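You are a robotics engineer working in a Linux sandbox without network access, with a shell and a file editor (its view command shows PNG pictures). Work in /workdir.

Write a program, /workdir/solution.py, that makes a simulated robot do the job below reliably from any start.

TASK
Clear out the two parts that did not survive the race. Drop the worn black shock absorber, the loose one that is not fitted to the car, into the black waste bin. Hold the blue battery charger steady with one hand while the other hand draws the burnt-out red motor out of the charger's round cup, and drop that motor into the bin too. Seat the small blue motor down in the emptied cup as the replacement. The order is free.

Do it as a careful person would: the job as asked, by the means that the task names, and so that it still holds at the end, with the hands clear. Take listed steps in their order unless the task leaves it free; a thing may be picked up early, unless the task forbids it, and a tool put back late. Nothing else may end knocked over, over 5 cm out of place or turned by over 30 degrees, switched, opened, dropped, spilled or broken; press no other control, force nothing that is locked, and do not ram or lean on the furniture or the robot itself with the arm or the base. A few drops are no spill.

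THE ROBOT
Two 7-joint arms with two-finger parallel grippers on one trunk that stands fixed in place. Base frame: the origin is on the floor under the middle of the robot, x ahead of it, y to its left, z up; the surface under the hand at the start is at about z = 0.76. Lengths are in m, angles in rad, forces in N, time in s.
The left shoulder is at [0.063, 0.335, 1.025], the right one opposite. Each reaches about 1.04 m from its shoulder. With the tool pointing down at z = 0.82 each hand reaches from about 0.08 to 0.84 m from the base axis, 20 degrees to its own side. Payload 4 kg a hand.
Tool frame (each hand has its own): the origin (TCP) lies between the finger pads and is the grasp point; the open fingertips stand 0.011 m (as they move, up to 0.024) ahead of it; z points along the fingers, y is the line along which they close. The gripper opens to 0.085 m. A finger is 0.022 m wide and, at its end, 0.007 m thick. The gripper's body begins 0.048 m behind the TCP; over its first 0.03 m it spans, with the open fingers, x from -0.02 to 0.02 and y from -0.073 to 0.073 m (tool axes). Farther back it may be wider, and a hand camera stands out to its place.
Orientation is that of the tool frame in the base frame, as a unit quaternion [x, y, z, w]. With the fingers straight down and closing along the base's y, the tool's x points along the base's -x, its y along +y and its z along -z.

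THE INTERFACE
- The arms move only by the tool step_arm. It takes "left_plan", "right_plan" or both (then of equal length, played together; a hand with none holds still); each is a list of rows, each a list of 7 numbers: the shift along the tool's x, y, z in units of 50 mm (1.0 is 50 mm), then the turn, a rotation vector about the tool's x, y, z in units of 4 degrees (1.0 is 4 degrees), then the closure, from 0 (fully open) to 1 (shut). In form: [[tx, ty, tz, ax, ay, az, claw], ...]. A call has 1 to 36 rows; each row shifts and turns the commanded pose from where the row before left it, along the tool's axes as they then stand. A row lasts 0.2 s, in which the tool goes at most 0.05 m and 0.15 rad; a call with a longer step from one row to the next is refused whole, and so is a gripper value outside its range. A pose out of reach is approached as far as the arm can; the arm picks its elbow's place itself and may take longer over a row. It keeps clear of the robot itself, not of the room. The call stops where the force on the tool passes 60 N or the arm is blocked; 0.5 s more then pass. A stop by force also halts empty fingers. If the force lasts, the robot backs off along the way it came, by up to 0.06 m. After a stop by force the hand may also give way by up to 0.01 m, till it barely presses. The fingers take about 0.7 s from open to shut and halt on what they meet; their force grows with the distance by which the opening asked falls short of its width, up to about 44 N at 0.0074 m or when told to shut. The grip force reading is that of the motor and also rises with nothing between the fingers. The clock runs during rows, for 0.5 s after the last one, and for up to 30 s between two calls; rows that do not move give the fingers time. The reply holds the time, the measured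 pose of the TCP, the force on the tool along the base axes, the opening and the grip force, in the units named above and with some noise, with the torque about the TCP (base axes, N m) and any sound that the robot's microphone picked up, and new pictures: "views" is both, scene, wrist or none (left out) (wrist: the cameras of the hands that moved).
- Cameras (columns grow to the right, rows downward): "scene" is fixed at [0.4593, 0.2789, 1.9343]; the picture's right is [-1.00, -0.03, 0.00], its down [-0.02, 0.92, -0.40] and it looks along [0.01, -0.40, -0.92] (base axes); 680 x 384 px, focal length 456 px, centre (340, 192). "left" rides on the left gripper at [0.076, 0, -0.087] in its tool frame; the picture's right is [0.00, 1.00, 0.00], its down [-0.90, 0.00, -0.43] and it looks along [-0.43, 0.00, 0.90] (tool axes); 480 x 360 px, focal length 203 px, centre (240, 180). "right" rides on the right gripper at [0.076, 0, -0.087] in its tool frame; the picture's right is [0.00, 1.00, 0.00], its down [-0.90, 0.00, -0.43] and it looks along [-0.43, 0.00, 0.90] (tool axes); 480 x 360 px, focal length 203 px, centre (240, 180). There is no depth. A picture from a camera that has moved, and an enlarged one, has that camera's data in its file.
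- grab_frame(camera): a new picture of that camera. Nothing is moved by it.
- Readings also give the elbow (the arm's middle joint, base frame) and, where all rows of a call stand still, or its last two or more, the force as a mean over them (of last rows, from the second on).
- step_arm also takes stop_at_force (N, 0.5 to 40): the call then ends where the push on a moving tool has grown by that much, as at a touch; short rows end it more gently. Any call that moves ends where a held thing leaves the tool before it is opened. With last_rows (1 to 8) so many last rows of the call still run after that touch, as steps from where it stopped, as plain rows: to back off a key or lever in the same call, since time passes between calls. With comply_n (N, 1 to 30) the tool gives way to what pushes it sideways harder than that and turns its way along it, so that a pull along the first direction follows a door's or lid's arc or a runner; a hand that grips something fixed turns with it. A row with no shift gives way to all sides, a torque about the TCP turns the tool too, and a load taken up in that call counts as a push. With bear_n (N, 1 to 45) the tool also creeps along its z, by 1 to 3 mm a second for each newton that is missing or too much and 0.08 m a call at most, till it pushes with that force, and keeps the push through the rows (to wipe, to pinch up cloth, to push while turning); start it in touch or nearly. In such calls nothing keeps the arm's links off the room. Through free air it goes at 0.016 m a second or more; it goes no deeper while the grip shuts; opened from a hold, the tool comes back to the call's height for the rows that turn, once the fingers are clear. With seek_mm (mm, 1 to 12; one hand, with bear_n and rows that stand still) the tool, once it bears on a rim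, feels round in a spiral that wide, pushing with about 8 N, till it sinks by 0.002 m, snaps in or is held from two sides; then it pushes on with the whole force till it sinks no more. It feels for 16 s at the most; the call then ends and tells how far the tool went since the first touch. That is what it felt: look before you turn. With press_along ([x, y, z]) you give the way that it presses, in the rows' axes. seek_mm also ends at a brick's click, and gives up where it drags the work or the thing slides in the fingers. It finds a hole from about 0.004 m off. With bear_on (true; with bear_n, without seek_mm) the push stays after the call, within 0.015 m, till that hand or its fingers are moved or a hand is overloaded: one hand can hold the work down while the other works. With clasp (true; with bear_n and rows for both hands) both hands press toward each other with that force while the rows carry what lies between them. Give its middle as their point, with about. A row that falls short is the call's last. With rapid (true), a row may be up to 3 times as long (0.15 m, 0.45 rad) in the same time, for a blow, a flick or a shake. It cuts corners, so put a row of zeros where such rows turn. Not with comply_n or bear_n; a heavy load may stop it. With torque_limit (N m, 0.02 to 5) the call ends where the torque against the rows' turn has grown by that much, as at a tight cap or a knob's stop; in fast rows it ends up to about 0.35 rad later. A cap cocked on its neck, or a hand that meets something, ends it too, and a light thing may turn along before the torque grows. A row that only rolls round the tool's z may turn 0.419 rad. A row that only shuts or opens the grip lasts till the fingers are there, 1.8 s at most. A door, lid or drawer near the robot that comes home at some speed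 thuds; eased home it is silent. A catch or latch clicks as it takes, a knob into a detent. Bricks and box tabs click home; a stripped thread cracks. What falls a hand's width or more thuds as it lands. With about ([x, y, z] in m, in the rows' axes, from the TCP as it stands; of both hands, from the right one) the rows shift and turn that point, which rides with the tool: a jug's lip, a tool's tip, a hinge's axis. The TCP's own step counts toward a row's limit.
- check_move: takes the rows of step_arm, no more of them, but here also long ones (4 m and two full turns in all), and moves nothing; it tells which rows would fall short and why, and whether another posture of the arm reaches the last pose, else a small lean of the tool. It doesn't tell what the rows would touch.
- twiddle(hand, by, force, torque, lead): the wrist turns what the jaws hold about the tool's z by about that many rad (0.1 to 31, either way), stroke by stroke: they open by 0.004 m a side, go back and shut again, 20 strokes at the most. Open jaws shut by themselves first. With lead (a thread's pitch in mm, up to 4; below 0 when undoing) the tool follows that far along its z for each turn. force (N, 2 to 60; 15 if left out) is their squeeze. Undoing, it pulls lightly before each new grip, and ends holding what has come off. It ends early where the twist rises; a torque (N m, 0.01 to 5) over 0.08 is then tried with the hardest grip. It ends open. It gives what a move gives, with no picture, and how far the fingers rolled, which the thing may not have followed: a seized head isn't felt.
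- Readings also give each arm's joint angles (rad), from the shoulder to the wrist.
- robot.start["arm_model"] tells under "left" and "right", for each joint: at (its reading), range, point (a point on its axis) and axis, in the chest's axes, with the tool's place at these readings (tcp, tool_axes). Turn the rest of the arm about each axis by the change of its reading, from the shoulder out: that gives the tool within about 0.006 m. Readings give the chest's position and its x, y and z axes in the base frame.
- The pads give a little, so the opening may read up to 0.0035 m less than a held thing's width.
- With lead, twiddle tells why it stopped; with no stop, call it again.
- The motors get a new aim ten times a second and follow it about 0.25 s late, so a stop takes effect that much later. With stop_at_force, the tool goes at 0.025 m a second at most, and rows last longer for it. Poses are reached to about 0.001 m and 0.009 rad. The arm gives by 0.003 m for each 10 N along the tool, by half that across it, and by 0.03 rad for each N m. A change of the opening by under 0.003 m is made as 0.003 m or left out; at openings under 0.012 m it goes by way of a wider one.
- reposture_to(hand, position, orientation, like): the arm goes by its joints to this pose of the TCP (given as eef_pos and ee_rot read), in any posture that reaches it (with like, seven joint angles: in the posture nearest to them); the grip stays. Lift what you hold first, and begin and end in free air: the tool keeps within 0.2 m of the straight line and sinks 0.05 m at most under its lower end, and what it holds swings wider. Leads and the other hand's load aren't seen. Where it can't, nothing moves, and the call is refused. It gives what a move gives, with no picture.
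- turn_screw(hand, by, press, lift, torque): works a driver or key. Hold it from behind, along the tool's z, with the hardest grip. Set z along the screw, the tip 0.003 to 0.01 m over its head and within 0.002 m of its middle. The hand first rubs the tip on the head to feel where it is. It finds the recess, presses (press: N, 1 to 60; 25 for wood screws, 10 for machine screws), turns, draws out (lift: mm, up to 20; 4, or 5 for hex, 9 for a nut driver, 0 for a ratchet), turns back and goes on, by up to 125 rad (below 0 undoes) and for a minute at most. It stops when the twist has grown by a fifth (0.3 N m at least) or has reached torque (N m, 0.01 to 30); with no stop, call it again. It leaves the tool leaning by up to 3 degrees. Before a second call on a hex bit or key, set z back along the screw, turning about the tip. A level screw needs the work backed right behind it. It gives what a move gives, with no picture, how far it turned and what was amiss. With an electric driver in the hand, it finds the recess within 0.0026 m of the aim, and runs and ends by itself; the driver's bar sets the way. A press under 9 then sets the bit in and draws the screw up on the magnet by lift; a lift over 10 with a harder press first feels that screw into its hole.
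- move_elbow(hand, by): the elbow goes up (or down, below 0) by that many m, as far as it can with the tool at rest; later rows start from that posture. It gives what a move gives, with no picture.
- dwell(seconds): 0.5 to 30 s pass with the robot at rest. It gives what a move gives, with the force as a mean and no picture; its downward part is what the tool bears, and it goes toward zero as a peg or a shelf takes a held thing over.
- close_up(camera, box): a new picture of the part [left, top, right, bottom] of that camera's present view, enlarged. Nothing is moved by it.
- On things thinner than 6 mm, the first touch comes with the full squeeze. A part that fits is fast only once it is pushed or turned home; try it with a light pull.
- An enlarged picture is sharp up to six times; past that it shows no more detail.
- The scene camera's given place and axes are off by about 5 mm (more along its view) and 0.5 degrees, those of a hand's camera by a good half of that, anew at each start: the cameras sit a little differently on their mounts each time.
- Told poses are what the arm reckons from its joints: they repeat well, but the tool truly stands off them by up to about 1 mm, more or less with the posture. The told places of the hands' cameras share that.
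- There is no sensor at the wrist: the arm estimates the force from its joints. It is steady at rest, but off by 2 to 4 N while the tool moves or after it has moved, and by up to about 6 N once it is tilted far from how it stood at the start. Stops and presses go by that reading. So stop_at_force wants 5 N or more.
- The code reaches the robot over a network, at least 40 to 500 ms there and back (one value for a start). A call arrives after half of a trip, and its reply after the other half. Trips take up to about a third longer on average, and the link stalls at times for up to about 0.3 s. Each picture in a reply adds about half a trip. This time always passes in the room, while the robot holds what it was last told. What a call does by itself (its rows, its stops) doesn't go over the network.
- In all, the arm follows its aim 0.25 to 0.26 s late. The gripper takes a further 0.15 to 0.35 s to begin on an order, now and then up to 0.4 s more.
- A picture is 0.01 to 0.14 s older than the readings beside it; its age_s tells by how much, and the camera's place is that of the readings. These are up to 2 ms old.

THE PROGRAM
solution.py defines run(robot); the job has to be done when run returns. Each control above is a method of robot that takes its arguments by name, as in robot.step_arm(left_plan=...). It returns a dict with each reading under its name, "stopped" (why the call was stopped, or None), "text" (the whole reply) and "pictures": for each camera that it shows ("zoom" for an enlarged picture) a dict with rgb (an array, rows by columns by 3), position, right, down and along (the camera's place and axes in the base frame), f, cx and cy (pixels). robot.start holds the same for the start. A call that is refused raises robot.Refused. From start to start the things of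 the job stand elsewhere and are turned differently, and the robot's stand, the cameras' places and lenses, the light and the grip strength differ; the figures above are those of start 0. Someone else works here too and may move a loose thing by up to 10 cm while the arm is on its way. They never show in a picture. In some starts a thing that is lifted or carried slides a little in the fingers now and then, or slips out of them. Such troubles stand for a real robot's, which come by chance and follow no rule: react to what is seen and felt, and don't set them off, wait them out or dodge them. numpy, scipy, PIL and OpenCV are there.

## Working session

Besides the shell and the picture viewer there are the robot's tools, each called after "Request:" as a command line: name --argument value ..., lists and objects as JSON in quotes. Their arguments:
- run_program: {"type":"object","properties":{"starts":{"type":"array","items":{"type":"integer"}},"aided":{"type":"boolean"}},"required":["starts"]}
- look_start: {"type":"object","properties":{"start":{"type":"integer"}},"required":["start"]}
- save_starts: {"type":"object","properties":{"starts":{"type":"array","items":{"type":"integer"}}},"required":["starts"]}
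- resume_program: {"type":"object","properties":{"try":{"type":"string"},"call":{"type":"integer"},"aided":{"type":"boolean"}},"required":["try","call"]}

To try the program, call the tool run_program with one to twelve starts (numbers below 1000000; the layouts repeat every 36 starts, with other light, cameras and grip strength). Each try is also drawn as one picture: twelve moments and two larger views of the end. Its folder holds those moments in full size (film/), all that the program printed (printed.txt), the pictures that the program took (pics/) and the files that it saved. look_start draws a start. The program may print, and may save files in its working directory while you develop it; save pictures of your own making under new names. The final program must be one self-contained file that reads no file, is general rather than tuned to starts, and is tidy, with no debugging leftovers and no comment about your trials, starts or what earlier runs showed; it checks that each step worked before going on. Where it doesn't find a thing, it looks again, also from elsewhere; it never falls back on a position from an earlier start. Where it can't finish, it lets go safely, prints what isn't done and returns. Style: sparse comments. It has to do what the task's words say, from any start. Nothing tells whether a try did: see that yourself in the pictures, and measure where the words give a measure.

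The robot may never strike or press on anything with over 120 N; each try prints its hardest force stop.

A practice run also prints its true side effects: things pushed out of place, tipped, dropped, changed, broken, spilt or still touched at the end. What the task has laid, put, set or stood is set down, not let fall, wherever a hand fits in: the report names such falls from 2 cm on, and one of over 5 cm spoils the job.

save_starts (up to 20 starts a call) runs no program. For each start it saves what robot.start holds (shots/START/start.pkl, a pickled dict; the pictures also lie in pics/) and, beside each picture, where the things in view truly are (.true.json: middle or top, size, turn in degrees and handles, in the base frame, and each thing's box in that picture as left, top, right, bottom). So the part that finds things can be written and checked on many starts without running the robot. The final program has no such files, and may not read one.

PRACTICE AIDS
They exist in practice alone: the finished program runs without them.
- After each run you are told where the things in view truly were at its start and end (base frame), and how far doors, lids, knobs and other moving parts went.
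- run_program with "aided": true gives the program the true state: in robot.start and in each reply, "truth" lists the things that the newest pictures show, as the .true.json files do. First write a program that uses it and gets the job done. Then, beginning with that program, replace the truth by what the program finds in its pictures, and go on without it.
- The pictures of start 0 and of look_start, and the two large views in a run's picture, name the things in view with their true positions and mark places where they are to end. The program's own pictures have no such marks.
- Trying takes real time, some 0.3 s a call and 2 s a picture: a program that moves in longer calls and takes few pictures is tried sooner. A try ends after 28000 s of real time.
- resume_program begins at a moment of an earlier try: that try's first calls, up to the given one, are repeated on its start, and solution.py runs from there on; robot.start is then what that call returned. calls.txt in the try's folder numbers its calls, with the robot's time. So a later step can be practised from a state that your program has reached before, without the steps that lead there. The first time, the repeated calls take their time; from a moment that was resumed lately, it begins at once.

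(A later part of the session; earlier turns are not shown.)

```bash
cd /workdir; cat dev/p3b_sight.py
```

```text
class Sight:
    """Keeps track of where the things are."""

    SURE = {"bin": 0.45, "charger": 0.24, "red": 0.45, "blue": 0.45, "shock": 0.42}

    def __init__(self, pilot):
        self.pilot, self.known = pilot, {}
        self.lost = {"shock": None, "blue": None}  # things to be found, and where they last were
        self.white, self.mount = {}, {}
        self.lumps, self.cords = np.empty((2, 0, 2))

    def solids(self, without=()):
        solids = [solid for name, pose in self.known.items() if name not in without for solid in SOLIDS[name](pose)]
        return solids + [post(xy, 0.016, 0.82) for xy in self.lumps]

    def ground(self, point):
        if "charger" in self.known and within(DECK, local(self.known["charger"], point)):
            return DECK_Z
        xy = local(self.known["bench"], point)
        return BOARD_Z if within(BOARD, xy) else PLATE_Z if within(PLATE, xy) else TABLE_Z

    def cup(self):
        return np.r_[placed(self.known["charger"], CUP), CUP_FLOOR_Z]

    def in_cup(self, name):
        if name not in self.known or "charger" not in self.known:
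            return False
        off = self.known[name][0] - self.cup()
        return self.known[name][1][2, 2] > 0.98 and abs(off[2]) < 0.008 and np.hypot(*off[:2]) < 0.009

    def in_bin(self, point, margin):
        return np.linalg.norm((point - self.known["bin"][0])[..., :2], axis=-1) < BIN_RADIUS - margin

    def board_edge(self):
        """If the shock absorber lies too close along the pit board for a finger: the way out from that edge,
        and the shift along it that gets it past the board's free corner."""
        (middle, rotation), bench = self.known["shock"], self.known["bench"]
        xy = local(bench, middle)
        off = np.abs(xy) - BOARD[1::2]
        k = np.argmax(off)
        out, sense = bench[1][:, k] * np.sign(xy[k]), -1 if k else 1
        if middle[2] > BOARD_Z + 0.003 or off[k] > 0.024 or abs(out @ rotation[:, 2]) > 0.5:
            return None
        return out, bench[1][:, 1 - k] * (sense * (BOARD[1::2][1 - k] + 0.03) - xy[1 - k])

    def note(self, name, pose):
        riders = [motor for motor in ("red", "blue") if name == "charger" and self.in_cup(motor)]
        self.known[name] = pose
        self.lost.pop(name, None)
        for motor in riders:
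            self.known[motor] = upright(*self.cup())

    def view(self, camera, picture, load=True):
        pilot = self.pilot
        bodies = [pilot.arms[h].body(pilot.joints(h), pilot.balls(h) if load else hand_balls(pilot.width(h))) for h in HANDS]
        if camera in self.mount:
            picture = {**picture, "position": picture["position"] + pilot.pose(camera)[1] @ self.mount[camera]}
        view = View(picture, self.white.get(camera), np.vstack([body[0][0] for body in bodies]),
                    np.concatenate([body[1] for body in bodies]) * 1.1 + 0.001)
        self.white[camera] = view.white
        return view

    def look(self, camera):
        picture = self.pilot.call("grab_frame", camera=camera)["pictures"][camera]
        if camera in HANDS and camera not in self.mount:
            self.mount[camera] = mount_error(self.view(camera, picture), self.pilot.pose(camera), self.pilot.width(camera))
        return self.view(camera, picture)

    def zoom(self, camera, view, name, pose, load=True):
        """An enlarged view of the thing."""
        pixels = np.clip(np.vstack([outline[2] for outline in view.outlines(name, pose)]), 0, view.size)
        share = np.clip(np.max((np.ptp(pixels, axis=0) * 1.1 + 30) / view.size), 0.25, 1)
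        corner = np.clip((pixels.min(0) + pixels.max(0) - share * view.size) / 2, 0, (1 - share) * view.size)
        frame = [int(v) for v in (*corner, *(corner + share * view.size))]
        return self.view(camera, self.pilot.call("close_up", camera=camera, box=frame)["pictures"]["zoom"], load)

    def orient(self):
        """Finds the bench, the bin and the charger, with the wrists turned anew for each further look."""
        pilot, views = self.pilot, []
        for roll in (0, 1.2, -2.4):
            for hand in HANDS if roll else ():
                pilot.glide(hand, [(pilot.aim[hand][0], pilot.aim[hand][1] @ turn(UP, roll))])
            views += [self.look(camera) for camera in ("scene", *HANDS)]
            (best, rough), (second, _) = overlay(views, "bench", TABLE_Z, 0.77, 0.01, np.radians(np.arange(0, 360, 5)), 2)
            yaws = yaw_of(rough) + np.radians(np.arange(-3, 4))
            self.known["bench"] = overlay(views, "bench", TABLE_Z, 0.77, 0.004, yaws, 1)[0][1]
            for name in ("bin", "charger"):
                score, pose = self.candidates(views, name)[0]
                if score > self.SURE[name]:
                    self.known[name] = pose
            if best > 1.1 * second and len(self.known) == 3:
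                return
        if best <= 1.1 * second or "bin" not in self.known:
            raise Trouble("the bench and the bin cannot be made out")

    def may_lie(self, view, point):
        """Whether the view could show a loose thing here, rather than something of like colour on the bench."""
        xy, tall = local(self.known["bench"], point), [box(self.known["bench"], *fixture) for fixture in FIXTURES]
        line = point + UP * 0.01 + unit(view.eye - point) * np.arange(0.01, 0.25, 0.015)[:, None]
        return within(TABLE, xy, 0.02) and distance_to(tall, line).min() > -0.008

    def candidates(self, views, name):
        """Likenesses and poses of the thing in the pictures, the best first."""
        if name == "bin":
            return best_first(polish(views, name, pose, 0.02) for _, pose in overlay(views, name, TABLE_Z, 0.98, 0.01, np.zeros(1)))
        if name == "charger":
            poses = overlay(views, name, DECK_Z, DECK_Z, 0.005, np.radians(np.arange(0, 360, 10)), 4)
            return best_first(polish(views, name, pose, 0.008, 0.1) for _, pose in poses)
        found = []
        for view in views:
            for pixel in view.blobs(LOOKS[name][0][0], BOARD_Z):
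                levels = [level for level in (TABLE_Z, BOARD_Z, DECK_Z) if self.may_lie(view, view.on_level(pixel, level + 0.01))]
                poses = [(view.on_level(pixel, level + height) - r @ middle_of(name), r)
                         for level in levels for r, height in rests(name, level)
                         if abs(self.ground(view.on_level(pixel, level + height)) - level) < 0.007]
                poses = best_first((likeness([view], name, pose), pose) for pose in poses)
                if poses and poses[0][0] > -0.15:
                    poses = best_first(polish([view], name, pose, 0.003, 0.15, (1,)) for _, pose in poses[:12])
                    found.append(best_first(polish([view], name, pose, 0.002, 0.08) for _, pose in poses[:3])[0])
        return best_first(found)

    def settle(self, view, name, pose):
        """Fits the thing to the picture's edges, and then to the surface that it stands or lies on."""
        if name == "charger":
            base, rotation = view.fit(name, pose, [0.01, 0.01, 0.0015, 0, 0, 0.05])
            return np.r_[base[:2], DECK_Z], rotation
        free = view.fit(name, pose, [0.01, 0.01, 0.008, 0.15, 0.15, 0.15])
        middle, axis = free[0] + free[1] @ middle_of(name), free[1][:, 2]
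        if axis[2] > 0.975:
            rotation, height, swing = np.eye(3), middle_of(name)[2], 0
        elif abs(axis[2]) < (0.35 if name == "shock" else 0.2):
            rotation, height, swing = pointing(unit(axis * [1, 1, 0])), SHOCK_RADIUS if name == "shock" else MOTOR_RADIUS, 0.1
        else:
            return free
        levels = np.array([self.ground(middle + offset) for offset in 0.012 * heading(np.arange(8) * np.pi / 4)])
        misses = middle[2] + 0.002 - height - levels
        if np.abs(misses).min() > 0.009:
            return free
        middle = view.on_level(view.project(middle), levels[np.argmin(np.abs(misses))] + height)
        return view.fit(name, (middle - rotation @ middle_of(name), rotation), [0.005, 0.005, 0, 0, 0, swing], reach=0.003)

    def in_sight(self, view, name):
        pose = self.known[name]
        middle = pose[0] + pose[1] @ middle_of(name) * [1, 1, 0] + UP * 0.02
        line = middle + (view.eye - middle) * np.linspace(0.1, 1, 15)[:, None]
        return view.likeness(name, pose)[1] > 0.75 and distance_to(self.solids((name,)), line).min() > 0.01

    def forget(self, name):
        if name in self.known and name not in ("bin", "charger"):
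            self.lost[name] = self.known.pop(name)[0]

    def detect(self, name, hand, view):
        """Looks for the thing in a hand's view, first where it was, and makes sure of it in an enlarged view."""
        def guesses():
            if name in self.known:
                yield self.near_known(view, name)
            yield from self.candidates([view], name)[:3]

        for score, pose in guesses():
            if score > 0.5 * self.SURE[name]:
                near = self.zoom(hand, view, name, pose)
                tries = [(0, pose)] + ([] if name == "charger" else self.candidates([near], name)[:1])
                fits = [(rough, self.settle(near, name, guess)) for rough, guess in tries]
                fits = [(likeness([near], name, fit), rough, fit) for rough, fit in fits]
                score, pose = max(max(fit[:2]) for fit in fits), best_first(fits)[0][2]
            if score > self.SURE[name]:
                self.note(name, pose)
                return True
        return False

    def near_known(self, view, name):
        return polish([view], name, self.known[name], 0.004, 0.05)

    def has_moved(self, name, hand):
        view = self.look(hand)
        score, pose = self.near_known(view, name)
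        return view.likeness(name, self.known[name])[1] > 0.4 and (
            score < 0.3 * self.SURE[name] or np.linalg.norm(pose[0] - self.known[name][0]) > 0.012)

    def review(self, view, but):
        """Takes note of what else the view shows: things that have moved, and clutter."""
        for name in [name for name in ("charger", "red", "blue", "shock") if name != but]:
            gone = name in self.known and self.in_sight(view, name) and self.near_known(view, name)[0] < 0.1
            if gone:
                self.forget(name)
            if gone or name in self.lost:
                score, pose = next(iter(self.candidates([view], name)), (0, None))
                if score > self.SURE[name]:
                    self.note(name, pose)
        self.note_clutter(view)

    def note_clutter(self, view):
        """Dark things on the open bench, like the charger's plug and cord."""
        def shown(points):
            pixels, eye = view.project(points), view.eye - points
            clear = sample(cv2.erode(view.free, np.ones((15, 15)), borderValue=0), pixels) > 0.9
            return clear & (pixels[..., 1] < 0.62 * view.size[1]) & (unit(eye)[..., 2] > 0.7) & (eye[..., 2] < 0.45)

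        x, y = np.meshgrid(*(view.eye[k] + np.arange(-0.35, 0.35, 0.004) for k in (0, 1)))
        points = np.dstack([x, y, 0 * x + 0.79])
        xy = local(self.known["bench"], points)
        dark = np.uint8(shown(points) & (sample(view.kinds["dark"], view.project(points)) > 0.5)
                        & within(TABLE, xy, -0.03) & ~within(PLATE, xy, 0.02))
        thick = cv2.erode(dark, cv2.getStructuringElement(cv2.MORPH_ELLIPSE, (7, 7)))
        solids = [solid for name, pose in self.known.items() for solid in SOLIDS[name](pose)]
        kept = []
        for mask, old, margin in ((thick, self.lumps, 0.012), (dark, self.cords, 0.008)):
            new = points[::2, ::2][mask[::2, ::2] > 0]
            lines = new[:, None] + (view.eye - new)[:, None] * np.linspace(0, 1, 20)[:, None] ** 2
            new = new[distance_to(solids, lines).min(1) > margin]
            if len(old):
                old = old[~shown(np.c_[old, np.full(len(old), 0.79)][None])[0]]
            kept.append(np.vstack([old, new[:, :2]]))
        self.lumps, self.cords = kept

    def inspect(self, name, hand):
        """Looks at the thing from where the hand is, and searches for it if it is not to be seen from there."""
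        view = self.look(hand)
        if self.detect(name, hand, view):
            self.review(view, name)
        else:
            self.search(name)

    def search(self, name):
        """Looks over the bench from above, place by place, till the thing is seen."""
        self.forget(name)
        bench = self.known["bench"]
        places = placed(bench, [(-0.05, -0.05), (0.0, 0.1), (-0.3, 0.0), (-0.55, 0.05), (-0.3, 0.33), (-0.55, 0.35),
                                (-0.18, -0.3), (-0.42, -0.25), (-0.62, -0.2), (-0.5, -0.5), (-0.15, -0.52)])
        hints, last = [], self.known[name][0] if name in self.known else self.lost.get(name)
        if last is not None:
            places = places[np.argsort(np.linalg.norm(places - last[:2], axis=1))]
            hints = [pose[0][:2] for score, pose in self.candidates([self.look("scene")], name)[:1] if score > 0.25]
            hints.append(last[:2])
        for place in (*hints, *places):
            hand = self.look_down_on(np.r_[place, BOARD_Z + 0.02])
            if hand:
                view = self.look(hand)
                if self.detect(name, hand, view):
                    self.review(view, name)
                    return
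        raise Missing(f"the {NAMES[name]} is nowhere to be seen")

    def need(self, *names):
        for name in names:
            if name not in self.known:
                self.search(name)

    def look_down_on(self, point):
        """Brings a free hand's camera over the point, and tells which; None if neither gets there."""
        pilot, solids, found = self.pilot, self.solids(), []
        azimuth, tilt, roll, distance = grid(np.radians(np.arange(0, 360, 30)), np.radians([0, 15, 30, 45, 60]),
                                             np.radians(np.arange(0, 360, 45)), [0.27, 0.35, 0.43])
        rotation = leaning(azimuth, tilt, roll)
        line = rotation @ unit(np.array([-0.2, 0, 1]))
        eye = point - line * distance[:, None]
        clear = distance_to(solids, point + (eye - point)[:, None] * np.linspace(0.3, 1, 8)[:, None]).min(1)
        merit = -5 * line[:, 2] - 5 * distance + 25 * np.minimum(clear, 0.04)
        for hand in [h for h in HANDS if h != pilot.busy and not len(pilot.load[h])]:
            q, index = pilot.arms[hand].postures(eye - rotation @ CAMERA, rotation, (0.0,))
            if len(q):
                good = (pilot.arms[hand].slack(q) > 0.2) & (pilot.clearance(hand, q, solids) > 0.03) & (clear[index] > 0)
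                score = merit[index] - 0.3 * np.linalg.norm(q - pilot.joints(hand), axis=1)
                found += [(score[k], hand, q[k]) for k in np.flatnonzero(good)]
        for _, hand, q in best_first(found)[:30:10]:
            try:
                if pilot.claw[hand] < 1:
                    pilot.grip(hand, 0)
                pilot.travel(hand, q, solids)
            except NoWay:
                continue
            return hand
        return None

    def check_from_afar(self, name):
        """Follows the bin or the charger in the scene camera, if it has been moved."""
        view = self.look("scene")
        here, _ = polish([view], name, self.known[name], 0.004, shares=(1,))
        score, pose = self.candidates([view], name)[0]
        if (view.likeness(name, self.known[name])[1] > 0.4 and score > max(here + 0.15, 1.3 * self.SURE[name])
                and 0.02 < np.linalg.norm(pose[0] - self.known[name][0]) < 0.13):
            self.note(name, pose)

    def follow_bin(self, hand):
        """Makes sure of the bin: by the hand's camera if that looks into it, or else from afar."""
        view = self.look(hand)
        score, pose = polish([view], "bin", self.known["bin"], 0.012)
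        if score > 0.35 and min(view.likeness("bin", p)[1] for p in (pose, self.known["bin"])) > 0.55:
            self.note("bin", pose)
        else:
            self.check_from_afar("bin")

    def in_hand(self, hand, name, grasp, view):
        """The held motor's pose in the tool frame, as the hand's camera sees it now."""
        p, r = self.pilot.pose(hand)
        pose = (p + r @ grasp[0], r @ grasp[1])
        near = self.zoom(hand, view, name, pose, load=False)
        fits = []
        for tilt in (None, -0.4, -0.2, 0.0, 0.2, 0.4):
            swing = turn(r[:, 1], tilt or 0.0)
            fit = near.fit(name, (p + swing @ (pose[0] - p), swing @ pose[1]),
                           [0.005, 0.001, 0.005, 0, 0 if tilt is None else 0.2, 0], r)
            support = near.likeness(name, fit)[0] + 0.2 * np.log(1 + len(near.edges(name, fit, 2)[0]))
            fits.append((support + 0.05 * (tilt is None), fit))
        fit = best_first(fits)[0][1]
        return ((fit[0] - p) @ r, r.T @ fit[1]) if near.likeness(name, fit)[0] > 0.3 else grasp
```

```bash
cd /workdir; sed -n 1,330p dev/p4_job.py
```

```text
STAND_OFF, LIFT, PUSH = 0.075, 0.06, 0.1


def tip_drop(rotation, width):
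    """How far the lowest corner of the fingertips lies under the TCP."""
    return (-rotation[..., 2, 2] * tip_reach(width) + 0.011 * np.abs(rotation[..., 2, 0])
            + (width / 2 + 0.005) * np.abs(rotation[..., 2, 1]))


def camera_under(rotation):
    return rotation[:, 2, 0] < -0.1


def motor_grips(pose):
    """Tool poses that grip the can near its top, and the style of each: its tilt, roll and depth on the motor."""
    base, axis = pose[0], pose[1][:, 2]
    side = unit(np.cross(UP, axis)) if axis[2] < 0.99 else np.array([0.0, 1, 0])
    styles = np.transpose(grid(np.radians(np.arange(0, 161, 5)), [0, np.pi], [0.013, 0.006]))
    azimuth, style = grid(np.radians(np.arange(-180, 180, 10)), np.arange(len(styles)))
    tilt, roll, depth = styles[style].T
    rotation = np.array([np.cross(side, axis), side, axis]).T @ leaning(azimuth, tilt, roll)
    position = base + axis * 0.0395 - rotation[:, :, 2] * (tip_reach(2 * MOTOR_RADIUS) - depth)[:, None]
    floor = base[2] - MOTOR_RADIUS * np.hypot(*axis[:2])
    keep = (rotation[:, 2, 2] < 0.1) & (position[:, 2] - tip_drop(rotation, 2 * MOTOR_RADIUS) > floor + 0.001)
    keep &= (depth > 0.01) | (tilt > 0.5)
    return position[keep], rotation[keep], style[keep], 100 * (depth[keep] - 0.013)


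def shock_grips(pose):
    """Tool poses that grip the shock absorber across its body, and the merit of each."""
    middle, axis = pose[0], pose[1][:, 2]
    skew, tilt, roll, along, over = grid(np.radians(np.arange(-55, 56, 5)), np.radians(np.arange(-65, 66, 5)),
                                         [0, np.pi], [-0.004, 0.002], [0.0015, 0.0055])
    rotation = leaning(np.arctan2(axis[1], axis[0]) + skew, tilt, roll)
    position = middle + axis * along[:, None] - rotation[:, :, 2] * (tip_reach(2 * SHOCK_RADIUS) - 0.005)
    position[:, 2] = middle[2] - SHOCK_RADIUS + over + tip_drop(rotation, 2 * SHOCK_RADIUS)
    return position, rotation, -3 * skew ** 2 - 0.8 * np.abs(tilt) - 400 * over - 0.3 * camera_under(rotation)


def end_grips(name, pose):
    """Tool poses that grip a lying thing by its two ends, and the merit of each."""
    axis = pose[1][:, 2]
    middle, depth = (pose[0], 0.003) if name == "shock" else (pose[0] + axis * MOTOR_SHAFT / 2, 0.01)
    tilt, roll, aside = grid(np.radians(np.arange(-70, 71, 5)), [0, np.pi], [-0.007, -0.003, 0.003, 0.007])
    across = np.arctan2(axis[1], axis[0]) + np.pi / 2
    rotation = leaning(across + 0 * tilt, tilt, roll)
    position = middle + heading(across) * aside[:, None] - rotation[:, :, 2] * (tip_reach(0.06) - 0.005)
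    position[:, 2] = middle[2] - depth + tip_drop(rotation, 0.06)
    return position, rotation, -2 - np.abs(tilt) - 50 * np.abs(aside) - 0.3 * camera_under(rotation)


class Reach:
    """One way for a hand to come to a pose along its fingers."""

    def __init__(self, hand, index, position, rotation, width, trail, merit):
        self.hand, self.index, self.position, self.rotation = hand, index, position, rotation
        self.width, self.trail, self.merit = width, trail, merit
        self.ready = position - rotation[:, 2] * STAND_OFF


class Handler:
    """Takes, carries and sets down things, one at a time."""

    def __init__(self, robot):
        self.pilot = Pilot(robot)
        self.sight = Sight(self.pilot)
        self.hand = self.held = self.grasp = self.rest = None
        self.failed = []

    def reaches(self, hand, position, rotation, width, merit, solids, onward=UP * LIFT, most=40):
        """The best ways to these poses and onward from them, with the postures from the stand-off point on."""
        pilot, arm = self.pilot, self.pilot.arms[hand]
        balls = hand_balls(width)
        centres = position[:, None] + balls[:, :3] @ rotation.transpose(0, 2, 1)
        fits = np.flatnonzero((distance_to(solids, centres) - balls[:, 3] - balls[:, 4]).min(1) > 0)
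        q, index = arm.postures(position[fits], rotation[fits], (-1.0, -0.5, 0.0, 0.5, 1.0))
        good = arm.slack(q) > 0.12
        q, index = q[good], fits[index[good]]
        if not len(q):
            return []
        wide = balls[balls[:, 3] > 0.01]
        room = pilot.clearance(hand, q, solids, wide)
        score = (merit[index] + 40 * np.minimum(room, 0.03) + 2 * np.minimum(arm.slack(q), 0.45)
                 - 0.12 * np.linalg.norm(q - pilot.joints(hand), axis=1) - 0.1 * q[:, 2] ** 2)
        for reach in [reach for reach in self.failed if reach.hand == hand]:
            score -= 2 * ((np.linalg.norm(position[index] - reach.position, axis=1) < 0.02)
                          & ((rotation[index] * reach.rotation).sum((1, 2)) > 2.85))
        best = [k for k in np.argsort(-score) if room[k] > 0][:12 * most]
        if not best:
            return []
        q, index, score = q[best], index[best], score[best]
        p, r, shares = position[index], rotation[index], np.linspace(0.2, 1, 5)
        back, good = arm.follow(q, *between(p, r, p - r[:, :, 2] * STAND_OFF, r, shares))
        good &= (pilot.clearance(hand, back, solids, balls).min(1) > 0) & (arm.slack(back).min(1) > 0.08)
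        on, free = arm.follow(q, *between(p, r, p + onward, r, shares))
        good &= free & (pilot.clearance(hand, on, solids, wide).min(1) > 0) & (arm.slack(on).min(1) > 0.05)
        trail = np.concatenate([back[:, ::-1], q[:, None], on], 1)
        picks = np.flatnonzero(good)
        picks = picks[np.sort(np.unique(index[picks], return_index=True)[1])][:most]
        return [Reach(hand, index[k], p[k], r[k], width, trail[k], score[k]) for k in picks]

    def is_at(self, reach):
        p, r = self.pilot.aim[reach.hand]
        return np.linalg.norm(p - reach.ready) < 0.04 and (r * reach.rotation).sum() > 2.85

    def come_to(self, reach):
        pilot, hand = self.pilot, reach.hand
        if abs(pilot.width(hand) - reach.width) > 0.003:
            pilot.grip(hand, reach.width)
        if not self.is_at(reach) or np.abs(pilot.joints(hand) - reach.trail[0]).max() > 0.15:
            pilot.travel(hand, reach.trail[0], self.sight.solids(), reach.trail[1:])
        pilot.glide(hand, [(reach.ready, reach.rotation)])

    def close_in(self, name, plan):
        """Goes to the stand-off point of the best reach, looks from there and plans anew until the plan holds."""
        looker = None
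        for _ in range(8):
            self.sight.need(name)
            reaches = looker and plan((looker,)) or plan(HANDS)
            if not reaches:
                raise NoWay(f"no hand can get at the {NAMES[name]}")
            reach = max(reaches, key=lambda r: r.merit + 0.5 * self.is_at(r))
            holds = reach.hand == looker and self.is_at(reach)
            try:
                self.come_to(reach)
            except NoWay:
                self.failed.append(reach)
                looker = None
                continue
            if holds:
                return reach
            looker = reach.hand
            self.sight.inspect(name, looker)
        raise Trouble(f"the hand does not get to the {NAMES[name]}")

    def pinch(self, name, reach, thinnest, thickest):
        """Goes in, watching that the thing stays where it is, and grips; or else backs out."""
        pilot, hand = self.pilot, reach.hand
        for way_left in (0.04, 0.0):
            goal = reach.position - reach.rotation[:, 2] * way_left
            if self.sight.has_moved(name, hand):
                pilot.glide(hand, [(reach.ready, reach.rotation)])
                self.sight.inspect(name, hand)
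                raise Upset(f"the {NAMES[name]} was moved")
            pilot.glide(hand, [(goal, reach.rotation)], 0.02, stop_at_force=9)
            if np.linalg.norm(pilot.pose(hand)[0] - goal) > 0.005:
                break
        else:
            if thinnest < pilot.grip(hand, 0) < thickest:
                return
        self.failed.append(reach)
        self.back_out(reach)
        raise Trouble(f"the grip missed the {NAMES[name]}")

    def back_out(self, reach):
        pilot, hand = self.pilot, reach.hand
        pilot.grip(hand, reach.width)
        p, r = pilot.aim[hand]
        for _ in range(2):
            if not pilot.glide(hand, [(p - r[:, 2] * STAND_OFF, r)], 0.02):
                break

    def take(self, name, reach):
        pilot, hand = self.pilot, reach.hand
        by_ends = abs(reach.rotation[:, 1] @ self.sight.known[name][1][:, 2]) > 0.9
        self.pinch(name, reach, *((0.035, 0.07) if by_ends else (0.009, 0.025) if name == "shock" else (0.031, 0.039)))
        (p, r), (base, turned) = pilot.aim[hand], self.sight.known.pop(name)
        base, turned = (base - p) @ r, r.T @ turned
        if not by_ends:
            # The fingers draw the thing to their middle and square to them.
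            base[1], turned = 0, Rotation.align_vectors([turned[:, 2] * [1, 0, 1]], [turned[:, 2]])[0].as_matrix() @ turned
        self.hand, self.held, self.rest = hand, name, r @ turned
        self.set_grasp((base, turned))
        self.check_hold(pilot.shift(hand, UP * LIFT, 0.012))

    def opening(self):
        return min(max(self.pilot.width(self.hand) + 0.016, 0.04), OPEN)

    def set_grasp(self, grasp):
        """Notes the held thing's pose in the tool frame."""
        along, radius = ((-0.024, 0, 0.024), 0.01) if self.held == "shock" else ((0.012, 0.035), 0.021)
        self.grasp = grasp
        self.pilot.load[self.hand] = np.array([[*(grasp[0] + grasp[1][:, 2] * s), radius, 0.002] for s in along])

    def let_go(self):
        self.pilot.load[self.hand] = np.empty((0, 5))
        self.hand = self.held = None

    def check_hold(self, stopped=None):
        pilot, hand, name = self.pilot, self.hand, self.held
        if stopped:
            pilot.stay(hand, 4)
        if pilot.width(hand) < 0.0015:
            self.let_go()
            self.sight.lost[name] = pilot.pose(hand)[0]
            pilot.call("dwell", seconds=2)
            raise Upset(f"the {NAMES[name]} slipped out of the fingers")
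        if stopped:
            raise Trouble(f"the {hand} arm was stopped: {stopped}")

    def fall_risk(self, points):
        """Cost per metre of carrying the thing here: a fall is worse from high up, on other things or near an edge."""
        sight = self.sight
        spots = np.concatenate([points[..., :2], 0 * points[..., :1] + 0.79], -1)
        crowded = ramp(distance_to([solid for solid in sight.solids(("bin",)) if solid[7] > 0.78], spots), 0.09, 0.02)
        crowded = np.maximum(crowded, ~within(TABLE, local(sight.known["bench"], points), -0.1))
        risk = 0.5 + (points[..., 2] - TABLE_Z) * (6 + 30 * crowded)
        if self.held == "blue":
            return risk + 50 * (sight.in_bin(points, -0.03) & (points[..., 2] > BIN_TOP))
        return np.where(sight.in_bin(points, 0.025), 0.5, risk)

    def carry(self, position, rotation, merit):
        """Carries the held thing to one of the tool poses, low and over open bench where it can. Returns which."""
        pilot, hand, solids = self.pilot, self.hand, self.sight.solids()
        arm, random = pilot.arms[hand], pilot.random
        q, index = arm.postures(position, rotation, (-1.0, -0.5, 0.0, 0.5, 1.0))
        room = pilot.clearance(hand, q, solids) if len(q) else np.empty(0)
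        good = (room > 0) & (arm.slack(q) > 0.12)
        if not good.any():
            raise NoWay(f"the {hand} hand cannot bring the {NAMES[self.held]} there")
        score = (merit[index] + 30 * np.minimum(room, 0.03) + 2 * np.minimum(arm.slack(q), 0.4))[good]
        q, index = q[good], index[good]
        p0, r0 = pilot.aim[hand]
        twist = Rotation.from_matrix(r0.T @ rotation[index]).as_rotvec()
        odds = np.exp(2 * (score - 0.5 * np.linalg.norm(twist, axis=1)))
        count = 500
        pick = random.choice(len(q), count, p=odds / odds.sum())
        p3, r3 = position[index[pick]], rotation[index[pick]]
        spread = 0.3 * np.linalg.norm((p3 - p0)[:, :2], axis=1, keepdims=True)
        p1 = p0 + (p3 - p0) * random.uniform(0, 0.9, (count, 1))
        p1[:, :2] += random.normal(size=(count, 2)) * spread * random.uniform(0, 1, (count, 1))
        p1[:, 2] = p0[2] + random.exponential(0.03, count)
        p2 = p1.copy()
        p2[:, 2] = np.maximum(p1[:, 2], p3[:, 2])
        shares = np.sort(random.uniform(0, 1, (count, 2)))
        r1, r2 = (r0 @ Rotation.from_rotvec(twist[pick] * shares[:, k, None]).as_matrix() for k in (0, 1))
        stations = [(np.tile(p0, (count, 1)), np.tile(r0, (count, 1, 1))), (p1, r1), (p2, r2), (p3, r3)]
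        legs = [between(*a, *b, np.arange(1, 15) / 14) for a, b in itertools.pairwise(stations)]
        path, turned = (np.concatenate(part, 1) for part in zip(*legs))
        trail, good = arm.follow(np.tile(pilot.joints(hand), (count, 1)), path, turned)
        room = pilot.clearance(hand, trail, solids)
        travelled = np.linalg.norm(path - p0, axis=2)
        good &= (room > np.minimum(pilot.clearance(hand, pilot.joints(hand), solids) - 0.002 + 0.2 * travelled, 0)).all(1)
        good &= arm.slack(trail[:, 3:]).min(1) > 0.06
        steps = np.linalg.norm(np.diff(path, axis=1), axis=2)
        worth = (merit[index[pick]] + 2 * np.minimum(arm.slack(trail[:, -1]), 0.4) + 20 * np.minimum(room[:, -1], 0.03)
                 + 40 * np.minimum(room + 0.3 * np.maximum(0, 0.1 - travelled), 0.025).min(1)
                 - (steps * self.fall_risk(path[:, 1:])).sum(1) - 0.2 * np.linalg.norm(twist[pick], axis=1))
        if good.any():
            k = np.flatnonzero(good)[np.argmax(worth[good])]
            pilot.make_way(other(hand), trail[k], solids)
            self.check_hold()
            self.check_hold(pilot.glide(hand, [(p[k], r[k]) for p, r in stations[1:]], 0.035))
            return index[pick[k]]
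        k = np.argmax(score - 0.2 * np.linalg.norm(q - pilot.joints(hand), axis=1))
        try:
            pilot.travel(hand, q[k], solids)
        except Trouble:
            pilot.stay(hand, 4)
            raise
        finally:
            self.check_hold()
        return index[k]

    def hover(self, position, rotation, merit):
        """Carries the held thing to just over one of these poses of its own. Returns the hand's way down to it."""
        turned = rotation @ self.grasp[1].T
        ways = self.reaches(self.hand, position - turned @ self.grasp[0], turned, self.opening(), merit,
                            self.sight.solids(), most=72)
        if not ways:
            raise NoWay(f"the {self.hand} hand cannot set the {NAMES[self.held]} down there")
        return ways[self.carry(*(np.array(part) for part in zip(*((w.position + UP * LIFT, w.rotation, w.merit) for w in ways))))]

    def release(self, way):
        """Opens the fingers round the thing where it stands, and backs out."""
        (p, r), name = self.pilot.pose(self.hand), self.held
        self.sight.note(name, (p + r @ self.grasp[0], r @ self.grasp[1]))
        self.let_go()
        self.back_out(way)

    def put_down(self):
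        """Sets the held thing on open bench that both hands reach: upright if it can, or else pointing at the robot."""
        sight, pilot = self.sight, self.pilot
        spots = np.transpose(grid(np.arange(0.3, 0.85, 0.03), np.arange(-0.45, 0.46, 0.03), [0.79]))
        levels = np.array([[sight.ground(spot + off) for off in 0.05 * heading(np.arange(8) * np.pi / 4)] for spot in spots])
        room = distance_to([solid for solid in sight.solids() if solid[7] > 0.775]
                           + [post(xy, 0.005, 0.8) for xy in sight.cords], spots)
        good = (np.ptp(levels, axis=1) == 0) & (room > 0.05) & within(TABLE, local(sight.known["bench"], spots), -0.1)
        worth = (15 * np.minimum(room, 0.12) - 4 * np.linalg.norm(spots[:, :2] - [0.55, 0], axis=1)
                 - 2 * np.linalg.norm(spots - pilot.aim[self.hand][0], axis=1))
        best = [k for k in np.argsort(-worth) if good[k]][:60:2]
        rests = [(np.eye(3), 0.0, 2.0)] if self.held != "shock" else []
        if self.rest[2, 2] < 0.3:
            rests.append((self.rest, SHOCK_RADIUS if self.held == "shock" else MOTOR_RADIUS, 0.0))
        spot, yaw, rest = grid(np.array(best, int), np.radians(np.arange(0, 360, 15)), np.arange(len(rests)))
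        rotation, height, bonus = (np.array(part)[rest] for part in zip(*rests))
        rotation = turn(UP, yaw) @ rotation
        way = self.hover(np.c_[spots[spot, :2], levels[spot, 0] + height], rotation, worth[spot] + bonus - rotation[:, 0, 2])
        pilot.shift(self.hand, -UP * (LIFT + 0.006), 0.015, stop_at_force=6)
        self.check_hold()
        self.release(way)


class Job(Handler):
    """The task's three steps."""

    def drop_poses(self):
        azimuth, tilt, roll, inward = grid(np.radians(np.arange(-180, 180, 15)), np.radians(np.arange(0, 91, 15)),
                                           [0, np.pi], [0, 0.025, 0.05])
        position = np.r_[self.sight.known["bin"][0][:2], BIN_TOP + 0.07] - heading(azimuth) * inward[:, None]
        return position, leaning(azimuth, tilt, roll), -25 * inward - 3 * np.maximum(tilt - 0.15, 0)

    def bin_merit(self, hand):
        """How well this hand gets over the bin; minus infinity if it does not."""
        position, rotation, merit = self.drop_poses()
        q, index = self.pilot.arms[hand].postures(position, rotation, (0.0,))
        if not len(q):
            return -np.inf
        good = (self.pilot.arms[hand].slack(q) > 0.15) & (self.pilot.clearance(hand, q, self.sight.solids(), both=False) > 0.005)
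        return 0.5 * merit[index[good]].max(initial=-np.inf)

    def lower_into_bin(self):
        """Goes as deep into the bin as the hand has room, for a short fall."""
        pilot, hand, pose = self.pilot, self.hand, self.sight.known["bin"]
        (p, r), arm = pilot.aim[hand], pilot.arms[hand]
        lowest = 0.95 if self.held == "shock" else 0.85
        dx, dy, z = grid(np.arange(-0.04, 0.041, 0.01), np.arange(-0.04, 0.041, 0.01), np.arange(lowest, p[2], 0.02))
        goals = np.c_[pose[0][0] + dx, pose[0][1] + dy, z]
```

```bash
cd /workdir; sed -n 330,640p dev/p4_job.py; cat dev/harness.py
```

```text
        goals = np.c_[pose[0][0] + dx, pose[0][1] + dy, z]
        trail, good = arm.follow(np.tile(pilot.joints(hand), (len(z), 1)), *between(p, r, goals, r, np.arange(1, 11) / 10))
        solids = self.sight.solids(("bin",)) + bin_wall_solids(pose)
        room = np.minimum(pilot.clearance(hand, trail, solids, both=True).min(1),
                          pilot.clearance(hand, trail, solids, hand_balls(self.opening())).min(1))
        good &= (room > 0) & (arm.slack(trail).min(1) > 0.05)
        if good.any():
            cost = z + 1.2 * np.hypot(dx, dy) - 5 * np.minimum(room, 0.012)
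            self.check_hold(pilot.glide(hand, [(goals[good][np.argmin(cost[good])], r)]))

    def throw_away(self):
        pilot, sight, hand = self.pilot, self.sight, self.hand
        sight.check_from_afar("bin")
        for _ in range(4):
            self.carry(*self.drop_poses())
            sight.follow_bin(hand)
            if sight.in_bin(pilot.pose(hand)[0], 0.055):
                break
        else:
            raise Trouble("the hand does not get over the bin")
        above = pilot.aim[hand]
        try:
            self.lower_into_bin()
            pilot.grip(hand, self.opening())
            self.let_go()
            pilot.stay(hand, 2)
        finally:
            pilot.glide(hand, [above])
        if pilot.grip(hand, 0) > 0.003:
            raise Trouble("something is still between the fingers")

    def grip_reaches(self, name, hand, styles=None, most=40):
        """Ways to grip a loose thing; styles, if given, holds the merit of each usable style of grip on a motor."""
        pose, found = self.sight.known[name], []
        if name == "shock":
            if self.sight.board_edge():
                return []
            (position, rotation, merit), widths = shock_grips(pose), {0.036: 0, 0.046: 0, 0.056: 0}
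        else:
            (position, rotation, style, merit), widths = motor_grips(pose), {0.06: 0, 0.048: -0.6}
            merit = merit - 1.2 * np.abs(np.arccos(np.clip(-rotation[:, 2, 2], -1, 1)) - 0.35) - 0.3 * camera_under(rotation)
            if styles is not None:
                merit = merit + [styles.get(s, -np.inf) for s in style]
                position, rotation, merit = (part[np.isfinite(merit)] for part in (position, rotation, merit))
        for width, cost in widths.items():
            found += self.reaches(hand, position, rotation, width, merit + cost, self.sight.solids(), most=most)
            if found and name != "shock":
                break
        if not found and styles is None and abs(pose[1][2, 2]) < 0.2:
            position, rotation, merit = end_grips(name, pose)
            found = self.reaches(hand, position, rotation, OPEN, merit, self.sight.solids(), most=most)
        return found

    def waste_reaches(self, name, hands, most=20):
        found = []
        for hand in hands:
            merit = self.bin_merit(hand)
            for reach in self.grip_reaches(name, hand, most=most) if np.isfinite(merit) else []:
                reach.merit += merit
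                found.append(reach)
        return found

    def push_reaches(self, hands):
        """Ways for shut fingers to get behind the shock absorber where it lies along the pit board's edge."""
        sight = self.sight
        if not sight.board_edge():
            return []
        out, push = sight.board_edge()
        along = unit(push)
        tilt, cant, aside = grid(np.radians(np.arange(0, 46, 5)), [0, 0.12, 0.24], [0.004, 0.006])
        rotation = turn(np.cross(UP, out), cant) @ leaning(np.arctan2(along[1], along[0]) + 0 * tilt, -tilt)
        position = sight.known["shock"][0] + out * aside[:, None] - along * 0.05 - rotation[:, :, 2] * tip_reach(0)
        position[:, 2] = PLATE_Z + 0.001 + tip_drop(rotation, 0.004)
        solids = [solid for solid in sight.solids() if solid[7] != BOARD_Z]
        return [reach for hand in hands for reach in
                self.reaches(hand, position, rotation, 0.0, -tilt - 2 * cant - 100 * aside, solids, along * PUSH)]

    def push_out(self):
        """Slides the shock absorber along the pit board's edge, stroke by stroke, till it lies free."""
        pilot, sight = self.pilot, self.sight
        for _ in range(5):
            if not sight.board_edge():
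                return
            reach = self.close_in("shock", self.push_reaches)
            hand, push = reach.hand, sight.board_edge()[1]
            pilot.glide(hand, [(reach.position, reach.rotation)], 0.02, stop_at_force=9)
            if np.linalg.norm(pilot.pose(hand)[0] - reach.position) < 0.004:
                pilot.shift(hand, unit(push) * min(np.linalg.norm(push) + 0.009, PUSH), 0.01, stop_at_force=15)
            else:
                self.failed.append(reach)
            self.back_out(reach)
            sight.inspect("shock", hand)

    def pick_up(self, name, plan):
        """Takes a loose thing by one of the planned grips; if there is none, it is first moved to a better place."""
        try:
            reach = self.close_in(name, plan)
        except NoWay:
            if name == "shock" and self.sight.board_edge():
                self.push_out()
            else:
                self.take(name, self.close_in(name, lambda hands: [r for h in hands for r in self.grip_reaches(name, h)]))
                self.put_down()
            reach = self.close_in(name, plan)
        self.take(name, reach)

    def hold_reaches(self, hand):
        """Pinches on the walls of the charger's battery tray, with the fingertips just over its deck."""
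        charger = self.sight.known["charger"]
        spots = [(-0.0735, 0.038, np.pi / 2), (0.0735, 0.04, np.pi / 2)]
        spots += [(x, y, 0.0) for x in (-0.052, -0.025, 0.0, 0.03) for y in (0.0665, 0.0095)]
        spot, tilt, roll = grid(np.arange(len(spots)), np.radians(np.arange(-65, 66, 5)), [0, np.pi])
        spots = np.array(spots)[spot]
        rotation = leaning(yaw_of(charger) + spots[:, 2], tilt, roll)
        position = np.c_[placed(charger, spots[:, :2]), DECK_Z + 0.002 + tip_drop(rotation, 0)]
        position[:, :2] -= rotation[:, :2, 2] * (tip_reach(0) - 0.004)
        merit = -np.abs(tilt) - 0.3 * camera_under(rotation) + 6 * np.linalg.norm(spots[:, :2] - CUP, axis=1)
        return self.reaches(hand, position, rotation, 0.022, merit, self.sight.solids(), 0 * UP, 60)

    def paired_holds(self, hands):
        """Holds on the charger that leave the other hand room to draw the red motor."""
        self.sight.need("red")
        pilot, found = self.pilot, []
        for hand in hands:
            draws = self.grip_reaches("red", other(hand), most=150)
            if not draws:
                continue
            merits = np.array([draw.merit for draw in draws]) + max(self.bin_merit(other(hand)), -5)
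            trails = np.vstack([draw.trail[[0, 5, -1]] for draw in draws])
            centres, radii, _ = pilot.arms[other(hand)].body(trails, hand_balls(0.06))
            for hold in self.hold_reaches(hand):
                body, body_radii, _ = pilot.arms[hand].body(hold.trail[-1], hand_balls(0.003))
                gap = gap_between(centres, radii, body[0], body_radii).reshape(-1, 3).min(1)
                if gap.max() > 0.022:
                    hold.merit += (merits + 40 * np.minimum(gap, 0.06))[gap > 0.022].max()
                    found.append(hold)
        return found

    def draw_red(self):
        pilot = self.pilot
        hold = self.close_in("charger", self.paired_holds)
        self.pinch("charger", hold, 0.001, 0.008)
        try:
            pilot.bear(hold.hand, 14, bear_on=True)
            pilot.busy = hold.hand
            self.take("red", self.close_in("red", lambda _: self.grip_reaches("red", other(hold.hand))))
        except NoWay:
            self.failed.append(hold)
            raise
        finally:
            pilot.busy = None
            self.back_out(hold)

    def discard(self, name):
        sight = self.sight
        last = sight.lost.get(name)
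        if last is not None and sight.in_bin(last, 0.035) and last[2] > 0.84:
            del sight.lost[name]
            return
        sight.need(name)
        if sight.in_bin(sight.known[name][0], 0.02):
            del sight.known[name]
            return
        if name == "red" and np.linalg.norm(sight.known[name][0] - sight.cup()) < 0.025:
            self.draw_red()
        else:
            self.pick_up(name, lambda hands: self.waste_reaches(name, hands))
        self.throw_away()

    def blue_reaches(self, hands):
        """Grips on the blue motor with which the hand also gets down to the cup."""
        position, rotation, style, merit = motor_grips(upright(*self.sight.cup()))
        merit -= 3 * np.maximum(np.arccos(np.clip(-rotation[:, 2, 2], -1, 1)) - 0.6, 0)
        found = []
        for hand in hands:
            seats = self.reaches(hand, position, rotation, 0.052, merit, self.sight.solids(("blue",)), most=2000)
            styles = {style[seat.index]: 0.5 * seat.merit for seat in reversed(seats)}
            found += self.grip_reaches("blue", hand, styles)
        return found

    def lower_into_cup(self):
        """Lines the held motor up with the cup by sight and lowers it by feel. True if it got to the cup's floor."""
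        pilot, sight, hand = self.pilot, self.sight, self.hand

        def over_cup(height):
            r = pilot.aim[hand][1]
            r = pointing(r @ self.grasp[1][:, 2]).T @ r
            return sight.cup() + UP * height - r @ self.grasp[0], r

        def is_down():
            p, r = pilot.pose(hand)
            return (p + r @ self.grasp[0])[2] < CUP_FLOOR_Z + 0.007

        view = sight.look(hand)
        self.set_grasp(sight.in_hand(hand, "blue", self.grasp, view))
        if view.likeness("charger", sight.known["charger"])[1] < 0.25 or not sight.detect("charger", hand, view):
            sight.check_from_afar("charger")
        if np.linalg.norm(over_cup(LIFT)[0] - pilot.aim[hand][0]) > 0.025:
            return False
        self.check_hold(pilot.glide(hand, [over_cup(0.035), over_cup(0.026)], 0.015))
        pilot.shift(hand, -UP * 0.036, 0.01, stop_at_force=8)
        if not is_down():
            pilot.bear(hand, 10, seek_mm=7)
        self.check_hold()
        if is_down():
            return True
        self.check_hold(pilot.glide(hand, [(pilot.aim[hand][0] + UP * 0.02, pilot.aim[hand][1]), over_cup(LIFT)], 0.015))
        return False

    def seat_blue(self):
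        sight = self.sight
        sight.need("blue")
        if not sight.in_cup("blue"):
            if sight.known["blue"][1][2, 2] < 0.9:
                sight.search("charger")  # a sideways grip hides the cup from the hand's camera later on
            self.pick_up("blue", self.blue_reaches)
            yaws = np.radians(np.arange(0, 360, 5))
            for _ in range(4):
                way = self.hover(np.tile(sight.cup(), (len(yaws), 1)), turn(UP, yaws), 0 * yaws)
                if self.lower_into_cup():
                    break
                self.failed.append(way)
            else:
                raise Trouble("the blue motor does not go into the cup")
            self.release(way)
            view = sight.look(way.hand)
            sight.detect("charger", way.hand, view)
            if not sight.detect("blue", way.hand, view):
                sight.search("blue")
        if not sight.in_cup("blue"):
            raise Trouble("the blue motor is not down in the cup")

    def cup_is_free(self):
        sight = self.sight
        place = sight.known["red"][0] if "red" in sight.known else sight.lost.get("red")
        return place is None or np.linalg.norm((place - sight.cup())[:2]) > 0.06

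    def free_hands(self):
        """Sets down what is still held; failing that, lowers it till it touches something."""
        try:
            if self.held:
                self.put_down()
        except Trouble:
            if self.held:
                hand, name = self.hand, self.held
                self.pilot.shift(hand, -UP * 0.35, 0.02, stop_at_force=6)
                self.pilot.grip(hand, 0.06)
                self.let_go()
                self.sight.lost[name] = self.pilot.pose(hand)[0] * [1, 1, 0]
                self.pilot.shift(hand, UP * 0.1)

    def work(self, undone):
        """Does the steps in undone, which maps each to the reason why it is not done yet."""
        sight = self.sight
        sight.orient()
        sight.need("charger", "blue")
        sight.note("red", upright(*sight.cup()))
        queue, setbacks = list(undone), dict.fromkeys(undone, 0.0)
        while queue:
            name = queue.pop(0)
            try:
                if name != "blue":
                    self.discard(name)
                elif self.cup_is_free():
                    self.seat_blue()
                else:
                    raise Trouble("the cup is not empty")
                del undone[name]
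            except Trouble as trouble:
                undone[name] = str(trouble)
                self.free_hands()
                if isinstance(trouble, NoWay) and not sight.in_cup(name):
                    sight.forget(name)
                setbacks[name] += {Upset: 0.5, Missing: 2}.get(type(trouble), 1)
                if setbacks[name] < 4:
                    queue.insert(0 if isinstance(trouble, Upset) else len(queue), name)


def run(robot):
    job = Job(robot)
    undone = dict.fromkeys(("shock", "red", "blue"), "it was not begun")
    try:
        job.work(undone)
        for hand in HANDS:
            if job.pilot.pose(hand)[0][2] < 1.15:
                job.pilot.park(hand, job.sight.solids())
    except Trouble as trouble:
        print(f"Stopped: {trouble}.")
    for name, reason in undone.items():
        print(f"Not done: the {NAMES[name]} is not in the {'cup' if name == 'blue' else 'bin'} ({reason}).")
    if not undone:
        print("Done: the shock absorber and the red motor are in the bin, and the blue motor is in the cup.")


import pickle, time, traceback, functools
DBG = open("dbg.txt", "w")
LOG = []
def dbg(*a): print(*a, file=DBG, flush=True)
def _f(v, k=3): return "[" + " ".join(f"{x:.{k}f}" for x in np.ravel(v)) + "]"
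def _desc(r):
    z = r.rotation[:, 2]
    return f"{r.hand[0]} {_f(r.position)} az{np.degrees(np.arctan2(z[1], z[0])):.0f} t{np.degrees(np.arccos(min(1, -z[2]))):.0f}{'v' if r.rotation[2, 0] < -0.05 else ''} w{r.width * 1000:.0f} m{r.merit:.1f}"
_run = run
_S = {"truth": {}, "pics": 0, "depth": 0}
def _wrap(cls, name, show=lambda *a, **k: "", res=None):
    f = getattr(cls, name)
    @functools.wraps(f)
    def g(self, *a, **k):
        pilot = getattr(self, "pilot", self)
        dbg(" " * _S["depth"] + f"{name} {show(*a, **k)} t={pilot.state['t']:.0f}")
        _S["depth"] += 1
        try:
            r = f(self, *a, **k)
            if res: dbg(" " * _S["depth"] + "->", res(self, r, *a))
            return r
        except Trouble as e:
            if not hasattr(e, "told"): dbg(" " * _S["depth"] + "!!", type(e).__name__, e); e.told = 1
            raise
        finally:
            _S["depth"] -= 1
    setattr(cls, name, g)
def _err(name, pose):
    T = _S["truth"]
    key = {"bin": "waste bin", "charger": "battery charger", "shock": "shock absorber"}.get(name, "electric motor")
    c = pose[0] + (pose[1][:, 2] * 0.027 if name in ("red", "blue") else 0)
    ts = T.get(key)
    s = f"{_f(c)} " + (f"yaw{np.degrees(yaw_of(pose)):.0f}" if name in ("bin", "charger") else f"ax{_f(pose[1][:, 2], 2)}")
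    if not ts: return s
    t = min(ts, key=lambda t: np.linalg.norm(c - t["centre"]))
    e = (c - t["centre"]) * 1000
    return s + f" err{_f(e[:2] if name in ('bin', 'charger') else e, 1)} true yaw{t['yaw']:.0f} tilt{t['tilt']:.0f}"
_call = Pilot.call
def _loud(self, tool, **a):
    try:
        r = _call(self, tool, **a)
    except NoWay as e:
        dbg("REFUSED", e, {k: _f(v) for k, v in a.items() if k in ("position", "like")}, [_f(self.joints(h)) for h in HANDS])
        raise
    if r.get("pictures"):
        _S["pics"] += 1
        for cam, pic in r["pictures"].items():
            LOG.append(dict(n=_S["pics"], cam=a.get("camera"), zoom=cam == "zoom", pic=pic, truth=r.get("truth"), known=dict(_S["job"].sight.known), load=dict(self.load),
                            held=(_S["job"].hand, _S["job"].held, _S["job"].grasp), state={k: v for k, v in self.state.items() if k not in ("pictures", "text", "truth")}))
        now = {}
        for t in r.get("truth") or []:
            if "centre" in t: now.setdefault(t["name"], []).append(t)
        _S["truth"].update(now)
    extra = [l for l in r["text"].split("\n") if l and not l.startswith(("left_", "right_", "chest", "t:", "truth", "left joints", "right joints")) and "cx and cy" not in l]
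    extra = [l[:170] for l in extra if "taken" not in l]
    if extra and not r.get("pictures"): dbg(" " * _S["depth"] + "#", tool, self.state["t"], extra)
    return r
Pilot.call = _loud
for _n in ("discard", "pick_up", "close_in"): _wrap(Job, _n, lambda n, *a: n)
for _n in ("seat_blue", "draw_red", "throw_away", "put_down", "hover", "push_out"): _wrap(Job, _n)
_wrap(Job, "carry", res=lambda s, r, *a: f"{_f(s.pilot.aim[s.hand][0])} tilt {np.degrees(np.arccos(-s.pilot.aim[s.hand][1][2, 2].clip(-1, 1))):.0f}")
_wrap(Job, "lower_into_bin", res=lambda s, r, *a: _f(s.pilot.aim[s.hand][0]))
_wrap(Job, "lower_into_cup", res=lambda s, r, *a: f"{r} base {_f(s.pilot.pose(s.hand)[0] + s.pilot.pose(s.hand)[1] @ s.grasp[0], 4)} F{_f(s.pilot.force(s.hand), 1)}")
_wrap(Job, "pinch", lambda n, r, *a: _desc(r), lambda s, _, n, r, *a: f"width {s.pilot.width(r.hand):.4f}")
_wrap(Job, "come_to", lambda r: _desc(r))
_wrap(Pilot, "park", lambda h, *a: h)
_wrap(Sight, "search", lambda n: n)
_wrap(Sight, "orient", res=lambda s, r: f"bench {_f(s.known['bench'][0])} {np.degrees(yaw_of(s.known['bench'])):.0f} " + " ".join(_err(n, p) for n, p in s.known.items() if n != "bench"))
_wrap(Sight, "look_down_on", lambda p: _f(p), lambda s, r, *a: r)
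_wrap(Sight, "in_hand", res=lambda s, r, h, n, g, v: f"pic{_S['pics']} moved {_f((r[0] - g[0]) * 1000, 1)} " + _err(n, (s.pilot.pose(h)[0] + s.pilot.pose(h)[1] @ r[0], s.pilot.pose(h)[1] @ r[1])))
_note, _forget, _detect, _review = Sight.note, Sight.forget, Sight.detect, Sight.review
def _n(self, name, pose): dbg(" " * _S["depth"] + f"= {name} pic{_S['pics']}", _err(name, pose)); _note(self, name, pose)
def _g(self, name):
    if name in self.known: dbg(" " * _S["depth"] + f"forget {name} pic{_S['pics']}")
    _forget(self, name)
def _d(self, name, hand, view):
    r = _detect(self, name, hand, view)
    if not r: dbg(" " * _S["depth"] + f"NOT SEEN {name} pic{_S['pics']}")
    return r
def _r(self, view, but):
    _review(self, view, but)
    if len(self.lumps): dbg(" " * _S["depth"] + f"lumps {len(self.lumps)} {_f(self.lumps.min(0))} {_f(self.lumps.max(0))} cords {len(self.cords)}")
Sight.note, Sight.forget, Sight.detect, Sight.review = _n, _g, _d, _r
_init = Job.__init__
def _i(self, robot): _init(self, robot); _S["job"] = self
Job.__init__ = _i
def run(robot):
    try:
        _run(robot)
    except Exception:
        dbg(traceback.format_exc()); print("CRASH", traceback.format_exc()[-300:])
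    finally:
        s = _S["job"].sight
        dbg("end t", _S["job"].pilot.state["t"], "cpu", round(time.process_time()))
        pickle.dump(dict(log=LOG, white=s.white, mount=s.mount, start={k: v for k, v in robot.start.items() if k != "pictures"}), open("log.pkl", "wb"))
```

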